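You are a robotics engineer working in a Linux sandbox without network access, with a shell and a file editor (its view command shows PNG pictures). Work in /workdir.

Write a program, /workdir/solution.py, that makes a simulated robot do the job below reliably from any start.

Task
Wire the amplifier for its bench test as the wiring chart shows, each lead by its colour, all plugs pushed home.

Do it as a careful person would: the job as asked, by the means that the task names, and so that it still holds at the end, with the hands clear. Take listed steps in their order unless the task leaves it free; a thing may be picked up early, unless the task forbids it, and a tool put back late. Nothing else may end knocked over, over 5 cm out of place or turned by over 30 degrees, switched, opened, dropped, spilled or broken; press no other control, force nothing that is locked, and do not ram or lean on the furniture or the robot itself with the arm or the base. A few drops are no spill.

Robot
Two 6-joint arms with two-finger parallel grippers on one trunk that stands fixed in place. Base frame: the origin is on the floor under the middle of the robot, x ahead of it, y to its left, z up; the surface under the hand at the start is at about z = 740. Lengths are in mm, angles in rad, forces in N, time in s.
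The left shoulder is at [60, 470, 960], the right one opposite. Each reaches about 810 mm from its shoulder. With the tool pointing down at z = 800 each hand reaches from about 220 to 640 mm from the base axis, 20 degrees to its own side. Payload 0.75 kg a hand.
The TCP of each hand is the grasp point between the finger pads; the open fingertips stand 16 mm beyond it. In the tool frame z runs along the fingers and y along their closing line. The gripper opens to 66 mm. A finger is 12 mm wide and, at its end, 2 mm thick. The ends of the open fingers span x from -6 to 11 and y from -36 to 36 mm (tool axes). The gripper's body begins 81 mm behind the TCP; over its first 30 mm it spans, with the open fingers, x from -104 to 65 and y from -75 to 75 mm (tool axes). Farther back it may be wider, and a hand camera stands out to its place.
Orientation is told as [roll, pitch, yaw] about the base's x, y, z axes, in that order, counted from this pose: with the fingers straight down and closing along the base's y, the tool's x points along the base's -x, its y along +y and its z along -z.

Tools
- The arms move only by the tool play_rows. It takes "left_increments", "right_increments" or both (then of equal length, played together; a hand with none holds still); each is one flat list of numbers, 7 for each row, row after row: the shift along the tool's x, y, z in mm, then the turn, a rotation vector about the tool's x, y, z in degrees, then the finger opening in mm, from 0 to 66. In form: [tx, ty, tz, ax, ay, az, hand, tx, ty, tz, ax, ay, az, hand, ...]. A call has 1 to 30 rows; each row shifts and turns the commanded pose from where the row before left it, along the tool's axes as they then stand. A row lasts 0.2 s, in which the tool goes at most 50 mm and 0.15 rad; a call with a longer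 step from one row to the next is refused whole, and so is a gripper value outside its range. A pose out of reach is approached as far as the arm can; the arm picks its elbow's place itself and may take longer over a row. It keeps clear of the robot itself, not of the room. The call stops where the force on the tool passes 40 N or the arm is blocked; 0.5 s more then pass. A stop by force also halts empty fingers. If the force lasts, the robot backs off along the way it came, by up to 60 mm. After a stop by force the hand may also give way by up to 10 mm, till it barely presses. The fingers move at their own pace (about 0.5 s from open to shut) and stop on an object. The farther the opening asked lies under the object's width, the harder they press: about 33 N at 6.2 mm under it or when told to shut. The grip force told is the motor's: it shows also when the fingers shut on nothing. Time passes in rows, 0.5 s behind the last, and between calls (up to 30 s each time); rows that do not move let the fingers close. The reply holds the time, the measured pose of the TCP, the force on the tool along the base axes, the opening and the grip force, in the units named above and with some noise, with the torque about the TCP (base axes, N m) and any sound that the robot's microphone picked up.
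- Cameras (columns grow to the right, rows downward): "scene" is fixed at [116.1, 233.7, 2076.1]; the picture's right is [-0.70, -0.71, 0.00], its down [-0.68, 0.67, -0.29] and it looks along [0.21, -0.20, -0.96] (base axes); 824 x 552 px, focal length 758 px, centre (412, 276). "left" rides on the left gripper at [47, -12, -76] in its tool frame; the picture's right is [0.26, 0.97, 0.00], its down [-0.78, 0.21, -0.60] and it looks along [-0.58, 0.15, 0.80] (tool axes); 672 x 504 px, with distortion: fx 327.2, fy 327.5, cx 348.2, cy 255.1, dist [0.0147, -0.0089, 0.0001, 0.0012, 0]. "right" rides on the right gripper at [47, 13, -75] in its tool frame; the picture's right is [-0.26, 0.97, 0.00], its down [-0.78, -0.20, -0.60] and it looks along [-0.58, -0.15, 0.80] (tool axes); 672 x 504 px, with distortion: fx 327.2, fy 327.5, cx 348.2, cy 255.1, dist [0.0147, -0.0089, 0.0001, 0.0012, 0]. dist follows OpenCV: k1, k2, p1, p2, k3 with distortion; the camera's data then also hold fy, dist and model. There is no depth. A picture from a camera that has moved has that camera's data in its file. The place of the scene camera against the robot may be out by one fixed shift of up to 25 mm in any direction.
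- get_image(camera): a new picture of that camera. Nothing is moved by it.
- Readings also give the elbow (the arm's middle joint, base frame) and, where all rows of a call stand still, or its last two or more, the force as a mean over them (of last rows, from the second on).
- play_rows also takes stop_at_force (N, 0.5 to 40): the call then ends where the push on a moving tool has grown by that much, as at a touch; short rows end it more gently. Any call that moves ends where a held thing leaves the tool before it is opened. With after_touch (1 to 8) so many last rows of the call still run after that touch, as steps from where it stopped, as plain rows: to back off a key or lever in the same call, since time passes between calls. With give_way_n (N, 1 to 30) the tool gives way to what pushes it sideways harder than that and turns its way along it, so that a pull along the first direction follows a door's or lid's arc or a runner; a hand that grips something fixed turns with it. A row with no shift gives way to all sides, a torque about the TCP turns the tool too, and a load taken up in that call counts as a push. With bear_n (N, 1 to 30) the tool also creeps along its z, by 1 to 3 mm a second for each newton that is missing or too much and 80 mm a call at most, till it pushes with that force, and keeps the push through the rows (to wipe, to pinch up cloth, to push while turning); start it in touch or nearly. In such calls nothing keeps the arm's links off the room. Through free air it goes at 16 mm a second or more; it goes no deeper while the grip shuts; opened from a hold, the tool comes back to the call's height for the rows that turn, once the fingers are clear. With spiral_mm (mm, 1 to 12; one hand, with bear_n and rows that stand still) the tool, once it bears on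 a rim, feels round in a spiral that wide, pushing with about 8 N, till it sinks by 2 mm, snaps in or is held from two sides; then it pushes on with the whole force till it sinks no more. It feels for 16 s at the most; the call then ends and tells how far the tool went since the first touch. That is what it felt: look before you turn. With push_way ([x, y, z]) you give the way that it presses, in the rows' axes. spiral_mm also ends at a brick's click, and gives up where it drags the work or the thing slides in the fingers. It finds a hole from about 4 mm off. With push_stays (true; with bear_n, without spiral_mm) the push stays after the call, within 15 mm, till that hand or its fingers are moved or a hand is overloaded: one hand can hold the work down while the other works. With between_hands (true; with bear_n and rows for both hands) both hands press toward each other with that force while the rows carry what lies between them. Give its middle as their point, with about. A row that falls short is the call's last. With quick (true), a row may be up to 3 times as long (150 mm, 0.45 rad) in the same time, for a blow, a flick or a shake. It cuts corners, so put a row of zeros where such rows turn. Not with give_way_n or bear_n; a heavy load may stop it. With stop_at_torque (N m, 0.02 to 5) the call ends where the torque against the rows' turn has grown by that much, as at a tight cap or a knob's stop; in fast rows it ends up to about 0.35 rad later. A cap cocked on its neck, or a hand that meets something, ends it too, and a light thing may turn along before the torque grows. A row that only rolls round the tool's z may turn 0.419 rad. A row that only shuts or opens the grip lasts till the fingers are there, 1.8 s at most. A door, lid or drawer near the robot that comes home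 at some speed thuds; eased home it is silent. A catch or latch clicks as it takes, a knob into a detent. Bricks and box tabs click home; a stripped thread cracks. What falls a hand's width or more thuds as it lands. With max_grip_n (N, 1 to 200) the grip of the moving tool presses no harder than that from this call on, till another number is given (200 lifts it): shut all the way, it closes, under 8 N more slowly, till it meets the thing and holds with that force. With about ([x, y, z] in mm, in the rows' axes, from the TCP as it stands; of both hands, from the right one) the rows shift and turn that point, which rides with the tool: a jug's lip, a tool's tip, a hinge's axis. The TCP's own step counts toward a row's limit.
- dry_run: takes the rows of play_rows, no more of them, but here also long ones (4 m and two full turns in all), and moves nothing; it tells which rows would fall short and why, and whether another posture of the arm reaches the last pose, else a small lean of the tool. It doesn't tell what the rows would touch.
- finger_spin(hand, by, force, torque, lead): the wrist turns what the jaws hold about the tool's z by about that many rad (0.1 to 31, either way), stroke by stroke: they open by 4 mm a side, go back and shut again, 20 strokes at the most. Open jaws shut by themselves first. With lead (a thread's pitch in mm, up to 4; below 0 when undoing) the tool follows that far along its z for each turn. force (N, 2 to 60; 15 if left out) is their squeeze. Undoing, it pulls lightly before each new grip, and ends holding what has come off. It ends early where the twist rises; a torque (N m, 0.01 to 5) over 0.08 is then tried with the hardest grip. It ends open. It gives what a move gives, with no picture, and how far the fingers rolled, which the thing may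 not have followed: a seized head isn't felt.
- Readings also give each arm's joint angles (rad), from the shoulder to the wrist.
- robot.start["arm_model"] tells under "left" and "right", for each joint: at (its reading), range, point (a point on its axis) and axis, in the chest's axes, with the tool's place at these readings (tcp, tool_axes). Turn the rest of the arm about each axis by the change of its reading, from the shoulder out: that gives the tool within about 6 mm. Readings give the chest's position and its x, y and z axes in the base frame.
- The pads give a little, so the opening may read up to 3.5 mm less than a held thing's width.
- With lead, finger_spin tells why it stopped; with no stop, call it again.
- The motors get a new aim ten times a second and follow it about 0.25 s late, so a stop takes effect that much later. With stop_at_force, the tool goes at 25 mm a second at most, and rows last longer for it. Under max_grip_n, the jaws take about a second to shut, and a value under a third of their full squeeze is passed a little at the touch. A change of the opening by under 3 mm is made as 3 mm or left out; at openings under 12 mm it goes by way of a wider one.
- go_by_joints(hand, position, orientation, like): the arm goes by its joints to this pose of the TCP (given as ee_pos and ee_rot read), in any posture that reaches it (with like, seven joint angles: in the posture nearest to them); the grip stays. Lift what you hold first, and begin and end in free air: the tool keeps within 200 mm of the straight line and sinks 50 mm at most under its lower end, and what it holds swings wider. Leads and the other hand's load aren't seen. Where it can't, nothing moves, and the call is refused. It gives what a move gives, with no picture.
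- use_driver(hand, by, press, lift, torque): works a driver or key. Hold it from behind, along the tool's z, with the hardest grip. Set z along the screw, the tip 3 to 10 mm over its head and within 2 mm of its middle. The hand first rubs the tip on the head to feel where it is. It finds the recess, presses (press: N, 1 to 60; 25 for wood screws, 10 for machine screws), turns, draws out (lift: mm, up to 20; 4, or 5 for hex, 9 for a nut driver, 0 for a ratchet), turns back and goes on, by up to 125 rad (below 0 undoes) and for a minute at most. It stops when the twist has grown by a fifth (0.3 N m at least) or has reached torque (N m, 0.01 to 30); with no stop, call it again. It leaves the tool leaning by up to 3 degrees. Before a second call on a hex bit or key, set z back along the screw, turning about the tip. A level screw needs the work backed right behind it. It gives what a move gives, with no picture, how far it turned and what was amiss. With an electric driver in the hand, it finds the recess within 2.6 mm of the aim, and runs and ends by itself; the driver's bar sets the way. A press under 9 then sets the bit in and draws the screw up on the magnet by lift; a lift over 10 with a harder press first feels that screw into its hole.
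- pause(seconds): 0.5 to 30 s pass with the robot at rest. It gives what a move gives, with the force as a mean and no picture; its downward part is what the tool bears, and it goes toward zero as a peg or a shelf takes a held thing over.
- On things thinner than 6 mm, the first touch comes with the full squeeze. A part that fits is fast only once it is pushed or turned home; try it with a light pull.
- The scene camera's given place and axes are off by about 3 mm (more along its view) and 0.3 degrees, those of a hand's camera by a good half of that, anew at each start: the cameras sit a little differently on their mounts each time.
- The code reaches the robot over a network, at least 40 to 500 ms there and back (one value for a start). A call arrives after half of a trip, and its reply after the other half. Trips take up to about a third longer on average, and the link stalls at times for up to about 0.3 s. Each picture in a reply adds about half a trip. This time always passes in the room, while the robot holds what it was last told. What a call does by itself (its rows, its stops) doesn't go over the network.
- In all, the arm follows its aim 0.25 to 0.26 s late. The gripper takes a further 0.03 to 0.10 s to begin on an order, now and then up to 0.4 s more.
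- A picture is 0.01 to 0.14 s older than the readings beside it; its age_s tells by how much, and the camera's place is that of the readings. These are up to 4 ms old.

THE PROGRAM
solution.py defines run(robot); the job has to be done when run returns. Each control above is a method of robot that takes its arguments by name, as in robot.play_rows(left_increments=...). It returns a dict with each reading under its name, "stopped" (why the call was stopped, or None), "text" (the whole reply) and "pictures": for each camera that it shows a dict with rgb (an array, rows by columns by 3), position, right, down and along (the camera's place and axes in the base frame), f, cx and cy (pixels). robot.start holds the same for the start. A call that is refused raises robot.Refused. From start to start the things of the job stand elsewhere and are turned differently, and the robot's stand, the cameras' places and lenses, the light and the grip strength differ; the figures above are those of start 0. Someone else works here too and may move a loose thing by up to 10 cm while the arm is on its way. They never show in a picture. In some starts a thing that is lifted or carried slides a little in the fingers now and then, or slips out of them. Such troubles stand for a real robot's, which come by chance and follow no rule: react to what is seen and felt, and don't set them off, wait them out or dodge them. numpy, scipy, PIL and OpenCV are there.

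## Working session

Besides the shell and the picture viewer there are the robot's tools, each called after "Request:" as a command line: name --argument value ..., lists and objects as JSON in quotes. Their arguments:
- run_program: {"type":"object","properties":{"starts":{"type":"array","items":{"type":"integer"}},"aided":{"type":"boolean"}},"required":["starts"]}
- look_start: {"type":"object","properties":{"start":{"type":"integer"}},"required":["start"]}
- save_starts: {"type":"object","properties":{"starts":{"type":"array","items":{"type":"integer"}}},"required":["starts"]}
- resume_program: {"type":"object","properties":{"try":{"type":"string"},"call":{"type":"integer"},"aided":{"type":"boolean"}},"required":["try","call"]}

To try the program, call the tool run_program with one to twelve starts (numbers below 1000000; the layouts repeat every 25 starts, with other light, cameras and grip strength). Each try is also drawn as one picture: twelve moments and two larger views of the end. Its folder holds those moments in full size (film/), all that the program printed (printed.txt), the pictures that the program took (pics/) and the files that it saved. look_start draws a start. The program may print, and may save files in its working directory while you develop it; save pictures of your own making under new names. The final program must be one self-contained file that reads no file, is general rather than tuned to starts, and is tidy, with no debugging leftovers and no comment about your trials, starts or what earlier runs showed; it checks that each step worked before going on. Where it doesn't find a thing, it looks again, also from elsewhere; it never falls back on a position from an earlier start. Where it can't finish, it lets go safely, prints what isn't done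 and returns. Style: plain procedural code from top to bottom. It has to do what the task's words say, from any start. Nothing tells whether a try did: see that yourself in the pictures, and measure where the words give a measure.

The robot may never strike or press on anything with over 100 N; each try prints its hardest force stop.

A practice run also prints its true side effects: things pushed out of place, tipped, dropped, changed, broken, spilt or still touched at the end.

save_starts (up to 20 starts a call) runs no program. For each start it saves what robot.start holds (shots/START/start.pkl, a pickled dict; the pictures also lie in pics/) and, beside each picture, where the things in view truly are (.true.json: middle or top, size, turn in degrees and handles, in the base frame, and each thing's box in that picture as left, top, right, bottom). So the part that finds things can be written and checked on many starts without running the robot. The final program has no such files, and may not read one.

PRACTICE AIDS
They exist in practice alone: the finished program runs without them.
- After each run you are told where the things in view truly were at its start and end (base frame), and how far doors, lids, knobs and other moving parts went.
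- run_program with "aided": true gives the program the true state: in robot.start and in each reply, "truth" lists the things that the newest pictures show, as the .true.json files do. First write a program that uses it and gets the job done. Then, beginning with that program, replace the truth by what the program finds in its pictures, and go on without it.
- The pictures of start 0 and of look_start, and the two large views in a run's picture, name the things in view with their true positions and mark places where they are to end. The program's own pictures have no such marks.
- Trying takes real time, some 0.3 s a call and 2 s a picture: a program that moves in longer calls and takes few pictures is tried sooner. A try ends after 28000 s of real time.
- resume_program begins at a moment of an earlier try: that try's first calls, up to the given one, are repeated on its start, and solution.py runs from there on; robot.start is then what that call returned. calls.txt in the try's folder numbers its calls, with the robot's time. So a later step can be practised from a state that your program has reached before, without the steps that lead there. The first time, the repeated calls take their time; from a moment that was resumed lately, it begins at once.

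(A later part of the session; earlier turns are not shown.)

```bash
cd /workdir && cat build.sh && wc -l src/*.py && cat src/c_plug.py
```

```text
#!/bin/bash
# ./build.sh [final]
cd /workdir
python3 - "$1" <<'PY'
import sys,glob
s='\n\n'.join(open(f).read().rstrip('\n')+'\n' for f in sorted(glob.glob('src/*.py')))
if sys.argv[1]=='final': s=''.join(l for l in s.splitlines(True) if not l.rstrip().endswith('# DEV'))
compile(s,'solution.py','exec');open('solution.py','w').write(s);print(s.count('\n'),'lines')
PY
  244 src/a_head.py
  290 src/b_see.py
  274 src/c_plug.py
  164 src/d_move.py
  176 src/e_plan.py
  435 src/f_steps.py
 1583 total
# ---------------------------------------------------------------- plugs

def plug_parts(colour):
    """Body, boot, first stretch of cord and pin, each as the points of a convex part."""
    half, squareness, pin, radius = PLUGS[colour]
    angles = np.linspace(0, 2 * np.pi, 32, endpoint=False)
    circle = np.c_[np.cos(angles), np.sin(angles)]
    square = circle / (abs(circle) ** squareness).sum(1, keepdims=True) ** (1 / squareness)

    def part(section, *rings):
        return np.vstack([np.c_[np.full(len(section), x), r * section] for x, r in rings])

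    return [part(square, (0, half - 0.5), (-0.5, half), (0.5 - BODY, half), (-BODY, half - 0.5)),
            part(circle, (-BODY, 4.15), (-BODY - BOOT, 2.72)),
            part(circle, (-BODY - BOOT, 2.3), (-BODY - BOOT - 8, 2.6)),
            part(circle, (0, radius), (pin - radius, radius), (pin, 0.4 * radius))]


def plug_shape(T, colour):
    return [place(T, part) for part in plug_parts(colour)]


def middle(T):
    return place(T, [-BODY / 2, 0, 0])


def apart(T, other):
    """How unlike two poses of a plug are: the distance of their middles, and more if they point differently."""
    return np.linalg.norm(middle(T) - middle(other)) + 100 * (1 - T[:3, 0] @ other[:3, 0])


def tint(view, colour):
    """How strongly each pixel shows the colour, and whether it does."""
    if colour not in view:
        r, g, b = np.moveaxis(view["balanced"], -1, 0)
        top, bottom = view["balanced"].max(2), view["balanced"].min(2)
        if colour == "black":
            size = int(float(os.environ.get("K", 48)) * view["arm"]["lens"][0] / (view["camera"][2, 3] - TABLE))
            ground = cv2.morphologyEx(cv2.blur(view["grey"], (3, 3)), cv2.MORPH_CLOSE, np.ones((size, size)))
            dark = view["grey"] < np.clip(0.64 * ground, 0.42 * view["light"], 0.75 * view["light"])
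            view[colour] = -view["grey"], dark & (top - bottom < 12 + 0.2 * top)
            limit = np.clip(0.64 * ground, 0.42 * view["light"], 0.75 * view["light"])
            view["graded"] = view[colour][1] * np.clip(float(os.environ.get("G0", 1)) + (1 - view["grey"] / limit) * float(os.environ.get("G1", 0)), 0, 1)
        else:
            strength = {"red": r - np.maximum(g, b), "green": g - np.maximum(r, b),
                        "blue": b - np.maximum(r, g), "yellow": np.minimum(r, g) - b}[colour]
            view[colour] = np.maximum(strength, 0), strength > 8 + 0.18 * top
    return view[colour]


def things_in(view, colours):
    return np.any([tint(view, colour)[1] for colour in colours], 0)


def pixels_per_mm(view, T):
    return view["arm"]["lens"][0] / np.linalg.norm(middle(T) - view["camera"][:3, 3])


def outline(view, T, colour):
    """Points of the plug on its outline in the picture, and the outline's normals."""
    parts = plug_parts(colour)
    pixels = [project(view, place(T, part)).astype(np.float32) for part in parts]
    hulls = [cv2.convexHull(p, returnPoints=False)[:, 0] for p in pixels]
    points, normals = [], []
    for i in (0, 1):
        loop = np.r_[hulls[i], hulls[i][0]]
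        sides = np.diff(pixels[i][loop], axis=0)
        lengths = np.linalg.norm(sides, axis=1) + 1e-6
        run = np.r_[0, np.cumsum(lengths)]
        stations = np.arange(0, run[-1], max(1.5, run[-1] / 160))
        spots = np.transpose([np.interp(stations, run, c) for c in np.c_[parts[i][loop], pixels[i][loop]].T])
        others = [pixels[j][hulls[j]] for j in range(4) if j != i]
        free = [all(cv2.pointPolygonTest(o, tuple(s[3:]), True) < -1 for o in others) for s in spots]
        points.append(spots[free, :3])
        normals.append((sides[:, ::-1] * [1, -1] / lengths[:, None])[np.searchsorted(run, stations, "right") - 1][free])
    return np.vstack(points), np.vstack(normals)


def find_edges(image, pixels, normals, reach):
    """Where along each normal the image falls most steeply, and by how much."""
    steps = np.arange(-reach - 2.5, reach + 2.6, 0.25)
    profiles = sample(image, pixels[:, None] + normals[:, None] * steps[:, None], np.nan)
    kernel = -np.arange(-10, 11) * np.exp(-(np.arange(-10, 11) / 3.6) ** 2 / 2)
    falls = cv2.filter2D(np.nan_to_num(profiles), -1, kernel[None] / kernel[:10].sum())[:, 10:-10]
    steps = steps[10:-10]
    crests = falls * (falls >= cv2.dilate(falls, np.ones((1, 3))))
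    best = np.argmax(crests * (1 - 0.3 * (steps / reach) ** 2), 1).clip(2, len(steps) - 3)
    around = [falls[np.arange(len(best)), best + k] for k in (-2, 0, 2)]
    found = (around[1] >= np.maximum(around[0], around[2])) & np.isfinite(profiles).all(1)
    return steps[best] + 0.5 * peak(*around), np.maximum(around[1], 0) * found


def fit_plug(view, colour, expected, doubt, reach):
    """Fit a plug's pose to its outline, starting within reach (mm) of where it is expected.

    The doubts are in mm and degrees, along and about the plug's axes, at its middle.
    Gives the pose, and the share of the outline that agrees with it.
    """
    strength, coloured = tint(view, colour)
    covered = things_in(view, set(WIRING) - {colour, "black"}) & ~coloured
    doubt = np.r_[doubt[:3], np.radians(doubt[3:])]

    def posed(x):
        return expected @ shift(-BODY / 2, 0, 0) @ twist(x * doubt) @ shift(BODY / 2, 0, 0)

    x = np.zeros(6)
    for span in np.maximum(reach * pixels_per_mm(view, expected) * np.array([1, 0.7, 0.45, 0.25, 0.1, 0, 0]), 2.0):
        points, normals = outline(view, posed(x), colour)
        pixels = project(view, place(posed(x), points))
        offsets, falls = find_edges(strength, pixels, normals, span)
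        edges = pixels + normals * offsets[:, None]
        clear = sample(view["blind"], edges + normals, 1.0) + sample(covered, pixels - 2 * normals) < 0.5
        usable = clear & (sample(coloured, edges - 2 * normals) > 0.3) & (falls > 0)
        if usable.sum() < 15:
            return expected, 0.0
        weights = np.clip(falls / np.percentile(falls[usable], 60), 0, 1) ** 2 * usable
        for _ in range(3):
            off, *nudged = [((project(view, place(posed(x + d), points)) - edges) * normals).sum(1)
                            for d in np.vstack([np.zeros(6), np.eye(6) / 100])]
            slopes = (np.array(nudged) - off).T * 100
            trust = weights / (1 + (off / (span / 3)) ** 2) / (span / 3) ** 2
            x -= np.linalg.solve(slopes.T * trust @ slopes + np.eye(6), slopes.T * trust @ off + x)
    return posed(x), ((abs(off) < 1) & (weights > 0.08)).sum() / max(clear.sum(), 0.6 * len(clear))


def table_level(job):
    return job["rig"][2] - SOCKET_HEIGHT


def top_view(job, view, level):
    """The pixels at which a picture shows each square mm of the table, and which of these it does show."""
    x, y = np.mgrid[MAP_CORNER[0]:MAP_CORNER[0] + MAP_SIZE[0], MAP_CORNER[1]:MAP_CORNER[1] + MAP_SIZE[1]]
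    ground = np.stack([x, y, np.full(x.shape, level)], -1)
    pixels = project(view, ground)
    distance = np.linalg.norm(ground - view["camera"][:3, 3], axis=-1)
    hidden = view["blind"].copy()
    for socket in job["plugged"]:
        hidden |= grow(silhouette(view, plug_shape(socket_frame(job, socket), COLOURS[socket])), 4)
    seen = (sample(hidden, pixels, 1.0) < 0.5) & (place(inverse(rig_frame(job["rig"])), ground)[..., 0] < -3)
    return pixels, seen & (distance < min(480, 2.4 * (view["camera"][2, 3] - level)))


def on_map(table_map, points):
    cells = np.clip(np.reshape(points, (-1, 3))[:, :2] - MAP_CORNER, 0, np.subtract(MAP_SIZE, 1)).astype(int)
    return table_map[cells[:, 0], cells[:, 1]]


def depth_within(mask):
    """How far each pixel of a mask lies from its edge."""
    return cv2.distanceTransform(mask.astype(np.uint8), cv2.DIST_L2, 5)


def socket_frame(job, socket):
    return rig_frame(job["rig"]) @ shift(0, SOCKETS[socket][0], 0)


def guess_plug(view, colour, cover, spot):
    """The pose near a spot whose shadow from the camera best fits a square piece of the colour map."""
    eye, size, best = view["camera"][:3, 3], 44, (0.0, None)
    parts = plug_parts(colour)[:3]
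    parts.append(parts[2] * [-1.2, 1, 1] - [BODY + 6, 0, 0])  # where the cord would be, end for end
    for yaw in np.radians(np.arange(0, 360, 10)):
        T = shift(*spot) @ turn(2, yaw) @ shift(BODY / 2, 0, 0)
        shadows = []
        for part in (place(T, part) for part in parts):
            flat = eye + (part - eye) * ((spot[2] - eye[2]) / (part[:, 2:] - eye[2]))
            corners = cv2.convexHull((((flat - spot)[:, 1::-1] + size) * 8).astype(np.int32))
            shadows.append(cv2.fillConvexPoly(np.zeros((2 * size + 1,) * 2, np.uint8), corners, 1, 8, 3) > 0)
        body, boot, cord, ahead = shadows
        rim = grow(body | boot, 3) & ~grow(cord, 3) & ~body & ~boot
        weighted = (0.75, body), (0.25, (boot | cord) & ~body), (-1, rim), (-0.15, ahead & ~body)
        pattern = sum(weight * mask / max(mask.sum(), 1) for weight, mask in weighted)
        scores = cv2.matchTemplate(cover, pattern.astype(np.float32), cv2.TM_CCORR)
        where = np.array(np.unravel_index(scores.argmax(), scores.shape)) - len(scores) // 2
        if scores.max() > best[0]:
            best = scores.max(), shift(*where, 0) @ T
    return best


def cord_share(view, colour, T):
    """How surely a picture shows the cord behind a plug: from 0 to 1, and a half where it is hidden."""
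    pixels = project(view, place(T, np.mgrid[-BODY - 22:-BODY - 11, -2:3, 0:1].T[0]))
    return np.where(sample(view["blind"], pixels, 1.0) > 0.5, 0.5, sample(tint(view, colour)[1], pixels)).max(0).mean()


def fit_lying_plug(view, colour, guess):
    """Fit a plug on the table, with its cord at the right end; if it fits poorly, try it rolled too."""
    doubt = (5, 5, 2.5, 8, 2.5, 12)
    T, agreement = fit_plug(view, colour, guess, doubt, 3.0)
    for roll in (0, -0.5, 0.5):
        if agreement < 0.9:
            other, likeness = fit_plug(view, colour, T @ turn(0, roll), (3, 3, 2.5, 15, 4, 5), 2.5)
            T, agreement = (other, likeness) if likeness > agreement + 0.16 * abs(roll) else (T, agreement)
    turned = T @ shift(-BODY, 0, 0) @ turn(2, np.pi)
    if cord_share(view, colour, turned) > cord_share(view, colour, T) + 0.35:
        return fit_plug(view, colour, turned, doubt, 3.0)
    return T, agreement


def find_plugs(job, view, colour):
    """The loose plugs of a colour that a picture shows, the clearest first.

    Less is asked of the shape where a patch is so thick that two plugs may lie side by side,
    and the more often a plug has just been sought in vain.
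    """
    level = table_level(job) + PLUGS[colour][0]
    pixels, seen = top_view(job, view, level)
    own = sample(tint(view, colour)[1], pixels)
    crossed = ~grow(~grow(own > 0.5, 4), 4) & (sample(things_in(view, set(WIRING) - {colour}), pixels) > 0.3)
    cover = np.where(seen, np.maximum(own, 0.7 * crossed), 0.4).astype(np.float32)
    thickness = depth_within(cover > 0.5)
    if colour == "black":
        cover = np.where(seen, np.maximum(sample(view["graded"], pixels), 0.7 * crossed), 0.4).astype(np.float32)
    _, patches = cv2.connectedComponents(np.uint8(thickness > 4.5))
    thickness[np.bincount(patches.ravel())[patches] > 1300] = 0
    slack, found = np.clip((cv2.dilate(thickness, np.ones((15, 15))) - 9) / 20, 0, 0.15), []
    slack += 0.05 * min(job["sought in vain"], 4)
    for _ in range(20):
        row, column = np.unravel_index(thickness.argmax(), thickness.shape)
        if not thickness[row, column]:
            break
        cv2.circle(thickness, (int(column), int(row)), 13, 0, -1)
        spot = np.array([MAP_CORNER[0] + row, MAP_CORNER[1] + column, level])
        piece = np.pad(cover, 60, constant_values=0.4)[row:row + 121, column:column + 121]
        score, T = guess_plug(view, colour, piece, spot)
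        score += slack[row, column]
        if score < float(os.environ.get("GATE", 0.5)):
            continue
        T, agreement = fit_lying_plug(view, colour, T)
        job.setdefault("dbg", []).append((colour, T, score, agreement))  # DEV
        if agreement + slack[row, column] / 2 > max(0.6, 1.22 - score) and abs(middle(T)[2] - level) < 12:
            found.append((agreement + score, T))
            taken = sample(silhouette(view, plug_shape(T, colour)[:2]), pixels) > 0.5
            cover[taken], thickness[taken] = 0.2, 0
    plugs = []
    for _, T in sorted(found, key=lambda entry: -entry[0]):
        if all(np.linalg.norm(middle(T) - middle(other)) > 10 for other in plugs):
            plugs.append(T)
    return plugs


def sighting(view, T, colour):
    """A plug in a picture, and what shows round it: 1 for other things, 0 for the table, nan if hidden.

    Dark patches that keep close to a plug or a coloured cord are taken for shadows.
    """
    mm = round(pixels_per_mm(view, T))
    own = grow(silhouette(view, plug_shape(T, colour)), mm)
    coloured, dark = (~grow(own | view["blind"] | ~things_in(view, colours), mm)
                      for colours in (set(WIRING) - {"black"}, ["black"]))
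    _, patches = cv2.connectedComponents(np.uint8(dark))
    things = coloured | np.isin(patches, patches[dark & ~grow(coloured | own, 7 * mm)])
    around = np.where(own | view["blind"], np.nan, grow(things, 2 * mm))
    return {"view": view, "pose": T, "around": around.astype(np.float32)}


def is_crossed(seen, colour, along):
    """Whether something reaches over a plug ahead of the grip."""
    half = PLUGS[colour][0]
    top = shift(*seen["pose"][:3, 3] + [0, 0, half]) @ turn(2, heading(seen["pose"]))
    flanks = place(top, [(x, y, 0) for x in range(-along, 12) for y in (-half - 3, half + 3)])
    return (sample(seen["around"], project(seen["view"], flanks)) > 0.5).sum() > 2


def plug_in_socket(job, view, socket):
    """How far out of its socket a picture shows a plug of the right colour to be; None if it shows none."""
    colour, home = COLOURS[socket], socket_frame(job, socket)
    starts = [home @ shift(-out, 0, 0) @ turn(0, roll)
              for out in np.arange(0, PLUGS[colour][2], 6) for roll in (-0.3, 0.3)]
    fits = [fit_plug(view, colour, T, (3, 0.7, 0.7, 15, 2, 2), 3.0) for T in starts]
    T, agreement = max(fits, key=lambda fit: fit[1])
    x, y, z = place(inverse(home), T[:3, 3])
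    LOG[-1].setdefault("fits", []).append((colour, T)); say("   in socket", socket, np.array([x, y, z]), "agree %.2f" % agreement)  # DEV
    return -x if agreement > 0.4 and np.hypot(y, z) < 4 else None
```

```bash
cd /workdir && cat src/f_steps.py
```

```text
# ---------------------------------------------------------------- looking round

def survey(job):
    """Find the rig, and calibrate both arms on its lettering."""
    for side, spots in PANEL_VIEWS.items():
        arm = job["arms"][side]
        arm["opening"] = OPEN
        for spot in spots:
            job["tag"] = "survey"  # DEV
            travel(job, arm, viewpoint(*spot))
            view, count = look(job, arm), len(job["sightings"][side])
            note_fingertips(view)
            if not (count and register(job, view, (12, 8, 4) if count < 3 else (6, 4))):
                register(job, view, (12, 8, 4), from_title=True)
    if min(len(seen) for seen in job["sightings"].values()) < 3:
        raise Setback("the boxes weren't found")


def look_from(job, arm, pose):
    """A picture from a pose of the open hand, placed by the landmarks that it shows."""
    arm["opening"] = OPEN
    travel(job, arm, pose)
    view = look(job, arm)
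    note_fingertips(view)
    register(job, view, (4,))
    return view


def forget(job, colour, T):
    job["last seen"][colour] = [spot for spot in job["last seen"][colour] if np.linalg.norm(spot - middle(T)) > 12]


def scan(job, side, spot, colours):
    """Look at a part of the table: note what is clear, and give sightings of the loose plugs of these colours."""
    job["tag"] = "scan"  # DEV
    view = look_from(job, job["arms"][side], viewpoint(*spot))
    pixels, seen = top_view(job, view, table_level(job) + 3)
    job["clear"][seen] = sample(things_in(view, WIRING), pixels)[seen] < 0.5
    job["room"], job["scopes"][side, spot] = depth_within(job["clear"]), depth_within(seen)
    sightings = []
    for colour in colours:
        poses = find_plugs(job, view, colour)
        sightings += [sighting(view, T, colour) for T in poses]
        for T in poses[::-1]:
            forget(job, colour, T)
            job["last seen"][colour] = [middle(T)] + job["last seen"][colour][:1]
        say("   found", colour, [np.r_[middle(T), np.degrees(heading(T))] for T in poses]); LOG[-1].setdefault("fits", []).extend((colour, T) for T in poses)  # DEV
    return sightings


def locate(job, colour):
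    """The loose plugs of a colour, each a list of sightings; sought first where they were last seen."""
    def promise(view):
        scope = job["scopes"].get(view, np.full(MAP_SIZE, 20))
        return on_map(scope, job["last seen"][colour]).clip(0, 70).sum()

    plugs, loose = [], len(set(WIRING[colour]) - job["plugged"])
    for count, view in enumerate(sorted(TABLE_VIEWS + SIDE_VIEWS, key=promise, reverse=True)):
        for seen in scan(job, *view, [colour]):
            known = [plug for plug in plugs if apart(plug[-1]["pose"], seen["pose"]) < 11]
            if known:
                known[0].append(seen)
            else:
                plugs.append([seen])
        if len(plugs) >= (loose if count < 2 else 1):
            job["last seen"][colour] = [middle(plug[-1]["pose"]) for plug in plugs]
            return plugs
    raise Setback(f"no loose {colour} plug is in sight")


# ---------------------------------------------------------------- taking and laying down

def unrolled(held):
    """A plug's pose in the tool's frame, turned about its pin to stand square with the pads."""
    return held @ turn(0, np.arctan2(held[1, 2], held[1, 1]))


def seat(held):
    """A plug's pose in the tool's frame once the pads have centred and straightened it."""
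    x, _, z = middle(held)
    square = shift(x, 0, z) @ turn(1, np.arctan2(-held[2, 0], held[0, 0])) @ shift(BODY / 2, 0, 0)
    return square @ inverse(unrolled(held)) @ held


def come_down(job, arm, goal, distances):
    """Near a pose along the fingers in steps; gives how far the tool ends from the last step's place."""
    for distance in distances:
        glide(job, arm, goal @ shift(0, 0, -distance))
    off = place(inverse(goal @ shift(0, 0, -distance)), true_tool(arm)[:3, 3])
    say("   off", off)  # DEV
    return off


def take_hold(job, arm, T, colour, goal, grip):
    """Come down the last stretch on a plug and grip it."""
    for distances in ((10, 4, 0), (0,), (0,)):
        x, y, z = come_down(job, arm, goal, distances)
        if z > -2 and abs(y) < 3 and abs(x) < 3:
            break
    if z < -3:
        raise Setback(f"something is in the fingers' way at the {colour} plug")
    if abs(grip["roll"]) > 15:  # narrowed fingers go deeper before the lower one meets the table
        snug = dict(grip, opening=2 * PLUGS[colour][0] + 3, height=grip["height"] - 2.5)
        set_fingers(job, arm, snug["opening"])
        come_down(job, arm, grip_pose(T, colour, snug), (0,))
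    set_fingers(job, arm, 0)
    if not 0.8 < arm["gap"] / (2 * PLUGS[colour][0]) < 1.16:
        raise Setback(f"the fingers didn't close on the {colour} plug alone")
    pose = seat(inverse(true_tool(arm)) @ T)
    arm["held"] = {"colour": colour, "pose": pose, "blind": True, "socket": None}


def hover(job, plan, colour):
    """Look at a plug from over its grip; gives its sightings with the new one."""
    arm, expected = plan["arm"], plan["plug"][-1]["pose"]
    job["tag"] = "hover " + colour  # DEV
    arm["opening"] = plan["grip"]["opening"]
    travel(job, arm, grip_pose(expected, colour, plan["grip"]) @ shift(0, 0, -HOVER))
    view = look(job, arm)
    T = min(find_plugs(job, view, colour), key=lambda T: apart(T, expected), default=None)
    if T is None or apart(T, expected) > 18:
        raise Setback(f"the {colour} plug isn't where it was")
    LOG[-1]["fit"] = (colour, T); say("   hover", untwist(inverse(expected) @ T) * [1, 1, 1, 57, 57, 57])  # DEV
    return plan["plug"] + [sighting(view, T, colour)]


def pick(job, plan, colour):
    """Come down on a plug, looking once more on the way, grip it and lift it from under other cords."""
    arm, grip, seen = plan["arm"], plan["grip"], plan["plug"][-1]
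    come_down(job, arm, grip_pose(seen["pose"], colour, grip), (33, 18))
    job["tag"] = "near " + colour  # DEV
    T, agreement = fit_plug(look(job, arm), colour, seen["pose"], (3, 3, 1.5, 6, 2, 5), 3.0)
    LOG[-1]["fit"] = (colour, T); say("   near", untwist(inverse(seen["pose"]) @ T) * [1, 1, 1, 57, 57, 57], "agree %.2f" % agreement, middle(T), np.degrees(T[2, :2]))  # DEV
    if agreement < 0.45:
        raise Setback(f"the {colour} plug isn't where it was")
    goal = grip_pose(T, colour, grip)
    take_hold(job, arm, T, colour, goal, grip)
    arm["taken at"] = true_tool(arm)
    back = shift(*-40 * T[:2, 0], 5) @ goal
    if is_crossed(seen, colour, grip["along"]) and strain(job, arm, back, 14) < AWKWARD:
        say("   crossed")  # DEV
        glide(job, arm, back, back @ shift(0, 0, -HOVER), step=12)
    else:
        glide(job, arm, goal @ shift(0, 0, -HOVER))


def let_go(job, arm):
    """Open the fingers a little and draw them back."""
    arm["held"] = None
    set_fingers(job, arm, min(max(arm["gap"] + 10, 22), OPEN))
    glide(job, arm, true_tool(arm) @ shift(0, 0, -HOVER))


def lay_down(job, arm, goal):
    travel(job, arm, goal @ shift(0, 0, -HOVER))
    come_down(job, arm, goal, (22, 8, 1.5))
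    let_go(job, arm)


# ---------------------------------------------------------------- plugging in

def measure_held(job, arm, doubt, margin):
    """Measure the plug in the fingers, keeping its last pose unless another fits better by the margin.

    Gives the picture, with that plug masked out, and how well the plug's outline agrees.
    """
    held, view = arm["held"], look(job, arm)
    view["blind"] = held["blind"] = view["blind"] & held["blind"]
    colour, expected = held["colour"], true_tool(arm) @ held["pose"]
    T, agreement = fit_plug(view, colour, expected, doubt, 3.0)
    first, bar = agreement, agreement + margin  # DEV
    bar = agreement + margin
    for slide, pitch in itertools.product((0, -5, 5), np.radians([0, -9, 9, -18, 18])):
        if max(agreement, bar) > 0.95:
            break
        start = expected @ shift(slide - BODY / 2, 0, 0) @ turn(1, pitch) @ shift(BODY / 2, 0, 0)
        other, likeness = fit_plug(view, colour, start, HELD_DOUBT, 3.0)
        if likeness > bar:
            T, agreement, bar = other, likeness, likeness + 0.03
    LOG[-1]["fit"] = (colour, T); say("   held", untwist(inverse(expected) @ T) * [1, 1, 1, 57, 57, 57], "agree %.2f first %.2f" % (agreement, first))  # DEV
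    held["pose"] = inverse(true_tool(arm)) @ T
    view["blind"] = view["blind"] | grow(silhouette(view, plug_shape(T, colour)), 2)
    return view, agreement


def pin_tip(arm):
    """The frame of the held pin's tip, in the tool's frame."""
    return unrolled(arm["held"]["pose"]) @ shift(PLUGS[arm["held"]["colour"]][2], 0, 0)


def pin_depth(arm, target):
    return (inverse(target) @ true_tool(arm) @ pin_tip(arm))[0, 3]


def pin_at(arm, target, depth):
    """The tool's pose with the pin's tip at that depth in the socket."""
    return target @ shift(depth, 0, 0) @ inverse(pin_tip(arm))


def step_in(job, arm, target, depth, force=None):
    """One small step along the socket's axis; errors of direction are taken out by halves."""
    askew = untwist(inverse(target) @ true_tool(arm) @ pin_tip(arm))[3:]
    q = readings_for(arm, target @ twist([depth, 0, 0, *askew / 2]) @ inverse(pin_tip(arm)))
    drive(job, arm, [q], None if force is None else force * target[:3, 0])
    say("        pin", (inverse(target) @ true_tool(arm) @ pin_tip(arm))[:3, 3], np.degrees(askew), force)  # DEV
    if arm["gap"] < 9:
        raise Setback("the plug has slipped")


def aim_at_socket(job, arm, socket):
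    """Bring the pin before its socket from above the other cords; gives the socket as this hand sees it."""
    cost, roll = best_roll(job, arm, unrolled(arm["held"]["pose"]), socket)
    say("   roll", np.degrees(roll), cost)  # DEV
    if cost == np.inf:
        raise Setback("the plug lies badly in the fingers")
    target = socket_frame(job, socket) @ turn(0, roll)
    travel(job, arm, shift(0, 0, 35) @ pin_at(arm, target, -42))
    glide(job, arm, shift(0, 0, 3) @ pin_at(arm, target, -31))
    for depth in (-22, -15):
        step_in(job, arm, target, depth)
    job["tag"] = "close " + socket  # DEV
    view, _ = measure_held(job, arm, np.full(6, 0.15), 0.15)
    y = SOCKETS[socket][0]
    likeness, found = match_patch(job, view, rig_frame(job["rig"]), (y, 0, 6, 6), 4, share=0.6)
    say("   socket", likeness, found if found is None else found - [0, y, 0]); LOG[-1]["socket"] = socket, found  # DEV
    return rig_frame(job["rig"]) @ shift(*found) @ turn(0, roll) if likeness > 0.65 else target


def has_snapped(job, arm):
    return job["sounds"][arm["held"]["heard"]:][-1:] == ["snap"]


def push_home(job, arm, socket, target):
    """Push ever harder, rocking a plug that sticks, and let go once it snaps; gives whether it did."""
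    arm["held"].update(socket=socket, target=target, heard=len(job["sounds"]))
    force, lead, rocking = 2.5, 2, itertools.cycle(np.radians([2.5, -2.5, 5, -5]))
    for _ in range(30):
        depth, felt = pin_depth(arm, target), np.linalg.norm(arm["force"])
        if force > (13 if depth < 2.5 else 29) or (felt > 37.5 and lead == 0):
            break
        if felt > 31:  # a stretched arm is stiff along itself, so that its lead loads the pin sideways
            lead = max(lead - 1, 0)
        sticks = force > 15 and depth < PLUGS[COLOURS[socket]][2] - 7
        step_in(job, arm, target @ turn(1, next(rocking) if sticks else 0.0), depth + lead, force)
        if has_snapped(job, arm):
            break
        if pin_depth(arm, target) < depth + 1.2:
            force += 3.3 if force < 17 else 1.5 if sticks else 2.5
    step_in(job, arm, target, pin_depth(arm, target) + 0.3, 2.0)
    if not has_snapped(job, arm):
        return False
    job["plugged"].add(socket)
    job["tag"] = "home " + socket; say("   HOME", socket)  # DEV
    let_go(job, arm)
    return True


def draw_back(job, arm, depth):
    """Take the pin straight out of its socket."""
    target = arm["held"]["target"]
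    glide(job, arm, pin_at(arm, target, min(depth, pin_depth(arm, target))), step=5)
    arm["held"]["socket"] = None


def plug_in(job, arm, socket):
    """Put the held plug into the socket, feeling round for the hole if the pin meets the rim."""
    for _ in range(2):
        job["tag"] = "held " + socket  # DEV
        if measure_held(job, arm, HELD_DOUBT, 0.08)[1] < 0.4:
            raise Setback(f"the {COLOURS[socket]} plug isn't seen in the fingers")
        hole = aim_at_socket(job, arm, socket)
        for y, z in PROBES:
            target = hole @ shift(0, y, z)
            for depth in (-10.5, -7, -4, -1.5):
                if depth > pin_depth(arm, target) + 1:
                    step_in(job, arm, target, depth)
            if push_home(job, arm, socket, target):
                return
            say("   FAILED", socket)  # DEV
            entered = pin_depth(arm, target) > 4
            draw_back(job, arm, -9)
            if entered:
                break
        glide(job, arm, pin_at(arm, hole, -30), shift(0, 0, 45) @ pin_at(arm, hole, -110))
    raise Setback(f"the {COLOURS[socket]} plug doesn't go into {socket}")


def push_again(job, socket, out):
    """Grip a plug that stands out of its socket by so much, and push it in; the next look tells if it is home."""
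    colour, pushes = COLOURS[socket], push_costs(job, socket, (16,))
    if not pushes:
        raise Setback(f"{socket} can't be reached")
    _, arm, tilt, along = pushes[0]
    grip = new_grip(colour, tilt, along)
    held = inverse(grip_pose(np.eye(4), colour, grip))
    target = socket_frame(job, socket) @ turn(0, best_roll(job, arm, held, socket)[1])
    goal = target @ shift(-out, 0, 0) @ inverse(held)
    arm["opening"] = grip["opening"]
    travel(job, arm, goal @ shift(0, 0, -HOVER))
    come_down(job, arm, goal, (33, 18))
    take_hold(job, arm, goal @ held, colour, goal, grip)
    arm["taken at"] = None
    if not push_home(job, arm, socket, target):
        let_go(job, arm)


# ---------------------------------------------------------------- the job

def wire(job, socket):
    """Put a loose plug of the right colour into the socket, or lay it where it can be taken for that."""
    colour, pushes = COLOURS[socket], push_costs(job, socket, (16, 12, 20, 24))
    plan = choose_plan(job, locate(job, colour), socket, pushes)
    for last in (False, False, True):
        job["failed grips"].append((middle(plan["plug"][-1]["pose"]), plan["grip"]))
        plug = hover(job, plan, colour)
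        worse = crowding(job, plug, colour, plan["grip"]) - crowding(job, plan["plug"], colour, plan["grip"])
        say("   crowding %.2f more %.2f" % (crowding(job, plug, colour, plan["grip"]), worse))  # DEV
        plan["plug"] = plug
        if worse < 0.5 or last:
            break
        job["failed grips"].pop()
        plan = choose_plan(job, [plug], socket, pushes)
    job["handled"] += 1
    pick(job, plan, colour)
    forget(job, colour, plug[-1]["pose"])
    if plan["spot"] is None:
        plug_in(job, plan["arm"], socket)
    else:
        lay_down(job, plan["arm"], grip_pose(plan["spot"], colour, plan["grip"]))
        job["last seen"][colour].append(middle(plan["spot"]))
        job["relays"].append(socket)
    job["failed grips"].pop()


def inspect(job, socket):
    """See whether a socket's plug is home, and on that occasion its neighbours'; push one that stands out."""
    looks = 0
    for pose in [socket_frame(job, socket) @ viewpoint(*spot) for spot in SOCKET_VIEWS]:
        arm = min(job["arms"].values(), key=lambda each: strain(job, each, pose, OPEN) + each["parked"] / 2)
        if strain(job, arm, pose, OPEN) > 2:
            continue
        job["tag"] = "inspect " + socket  # DEV
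        view, looks = look_from(job, arm, pose), looks + 1
        near = [name for name in job["unsure"] if abs(SOCKETS[name][0] - SOCKETS[socket][0]) < 110]
        outs = {name: plug_in_socket(job, view, name) for name in near}
        for name, out in outs.items():
            if out is not None and out < 1.7:
                job["unsure"].remove(name)
                job["plugged"].add(name)
        if socket not in job["unsure"]:
            return
        if outs[socket] is not None and looks > 1:
            job["plugged"].discard(socket)
            job["handled"] += 1
            return push_again(job, socket, outs[socket])
    job["plugged"].discard(socket)
    job["unsure"].remove(socket)


def recover(job, arm):
    """After a setback: lay down a plug that isn't home, and draw back a hand that is near something.

    A hand that is caught in a cord opens where it took its last plug, as the cords are slack there.
    """
    held, caught, arm["caught"] = arm["held"], arm["caught"], False
    if held and held["socket"]:
        job["unsure"].add(held["socket"])
        if has_snapped(job, arm) or arm["taken at"] is None or arm["gap"] < 9:
            return let_go(job, arm)
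        draw_back(job, arm, -30)
    elif caught:
        job["snags"].append(true_tool(arm)[:3, 3])
    if held and arm["gap"] > 1.5:
        lay_down(job, arm, shift(0, 0, 2) @ arm["taken at"])
    elif caught and arm["taken at"] is not None:
        arm["opening"] = 24.0
        lay_down(job, arm, shift(0, 0, 25) @ arm["taken at"])
    elif held or true_tool(arm)[2, 3] < TABLE + 70:
        let_go(job, arm)


def attempt(job, step, *arguments):
    """Do a step; if it doesn't work out, say why and free the hands. Gives whether it worked."""
    try:
        step(job, *arguments)
        return True
    except (Setback, job["robot"].Refused) as setback:
        print(setback)
        say("!! setback", setback)  # DEV
    for arm in job["arms"].values():
        for remedy in (recover, recover, let_go):
            try:
                remedy(job, arm)
                break
            except (Setback, job["robot"].Refused) as setback:
                print(setback)
                say("!! setback in recovery", setback)  # DEV
    return False


def wire_all(job):
    """Plug all sockets, then look them over and mend what is amiss, till a round finds nothing to do."""
    for side, spot in TABLE_VIEWS:
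        attempt(job, scan, side, spot, WIRING)
    sockets = socket_order(job)
    say("== order", sockets)  # DEV
    for count in range(ROUNDS):
        job["handled"], job["unsure"] = 0, set(sockets) if count else set()
        for socket in list(SOCKETS) if count else sockets:
            for _ in range(TRIES):
                if socket in job["unsure"]:
                    attempt(job, inspect, socket)
                elif socket in sockets and socket not in job["plugged"]:
                    attempt(job, wire, socket)
        if count and not job["handled"]:
            break


def run(robot):
    drawing, marks = draw_panel()
    job = {"robot": robot, "arms": {side: new_arm(robot.start, side) for side in ("left", "right")},
           "rig": RIG_GUESS.copy(), "drawing": drawing, "marks": marks, "sightings": {"left": [], "right": []},
           "clear": np.zeros(MAP_SIZE, bool), "scopes": {}, "last seen": {colour: [] for colour in WIRING},
           "failed grips": [], "relays": [], "snags": [], "plugged": set(), "unsure": set(), "sounds": []}
    try:  # DEV
        work(job)  # DEV
    finally:  # DEV
        pickle.dump(dict(log=[dict(e, rgb=None) for e in LOG], job={k: v for k, v in job.items() if k not in ("robot", "drawing", "reply", "dbg", "scopes")}), open("log.pkl", "wb"))  # DEV
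def work(job):  # DEV
    if attempt(job, survey) or attempt(job, survey):
        wire_all(job)
    for arm in job["arms"].values():
        attempt(job, park, arm)
    missing = [f"{colour} in {socket}" for socket, colour in COLOURS.items() if socket not in job["plugged"]]
    print("Not done: " + ", ".join(missing) if missing else "All ten plugs are home.")
```

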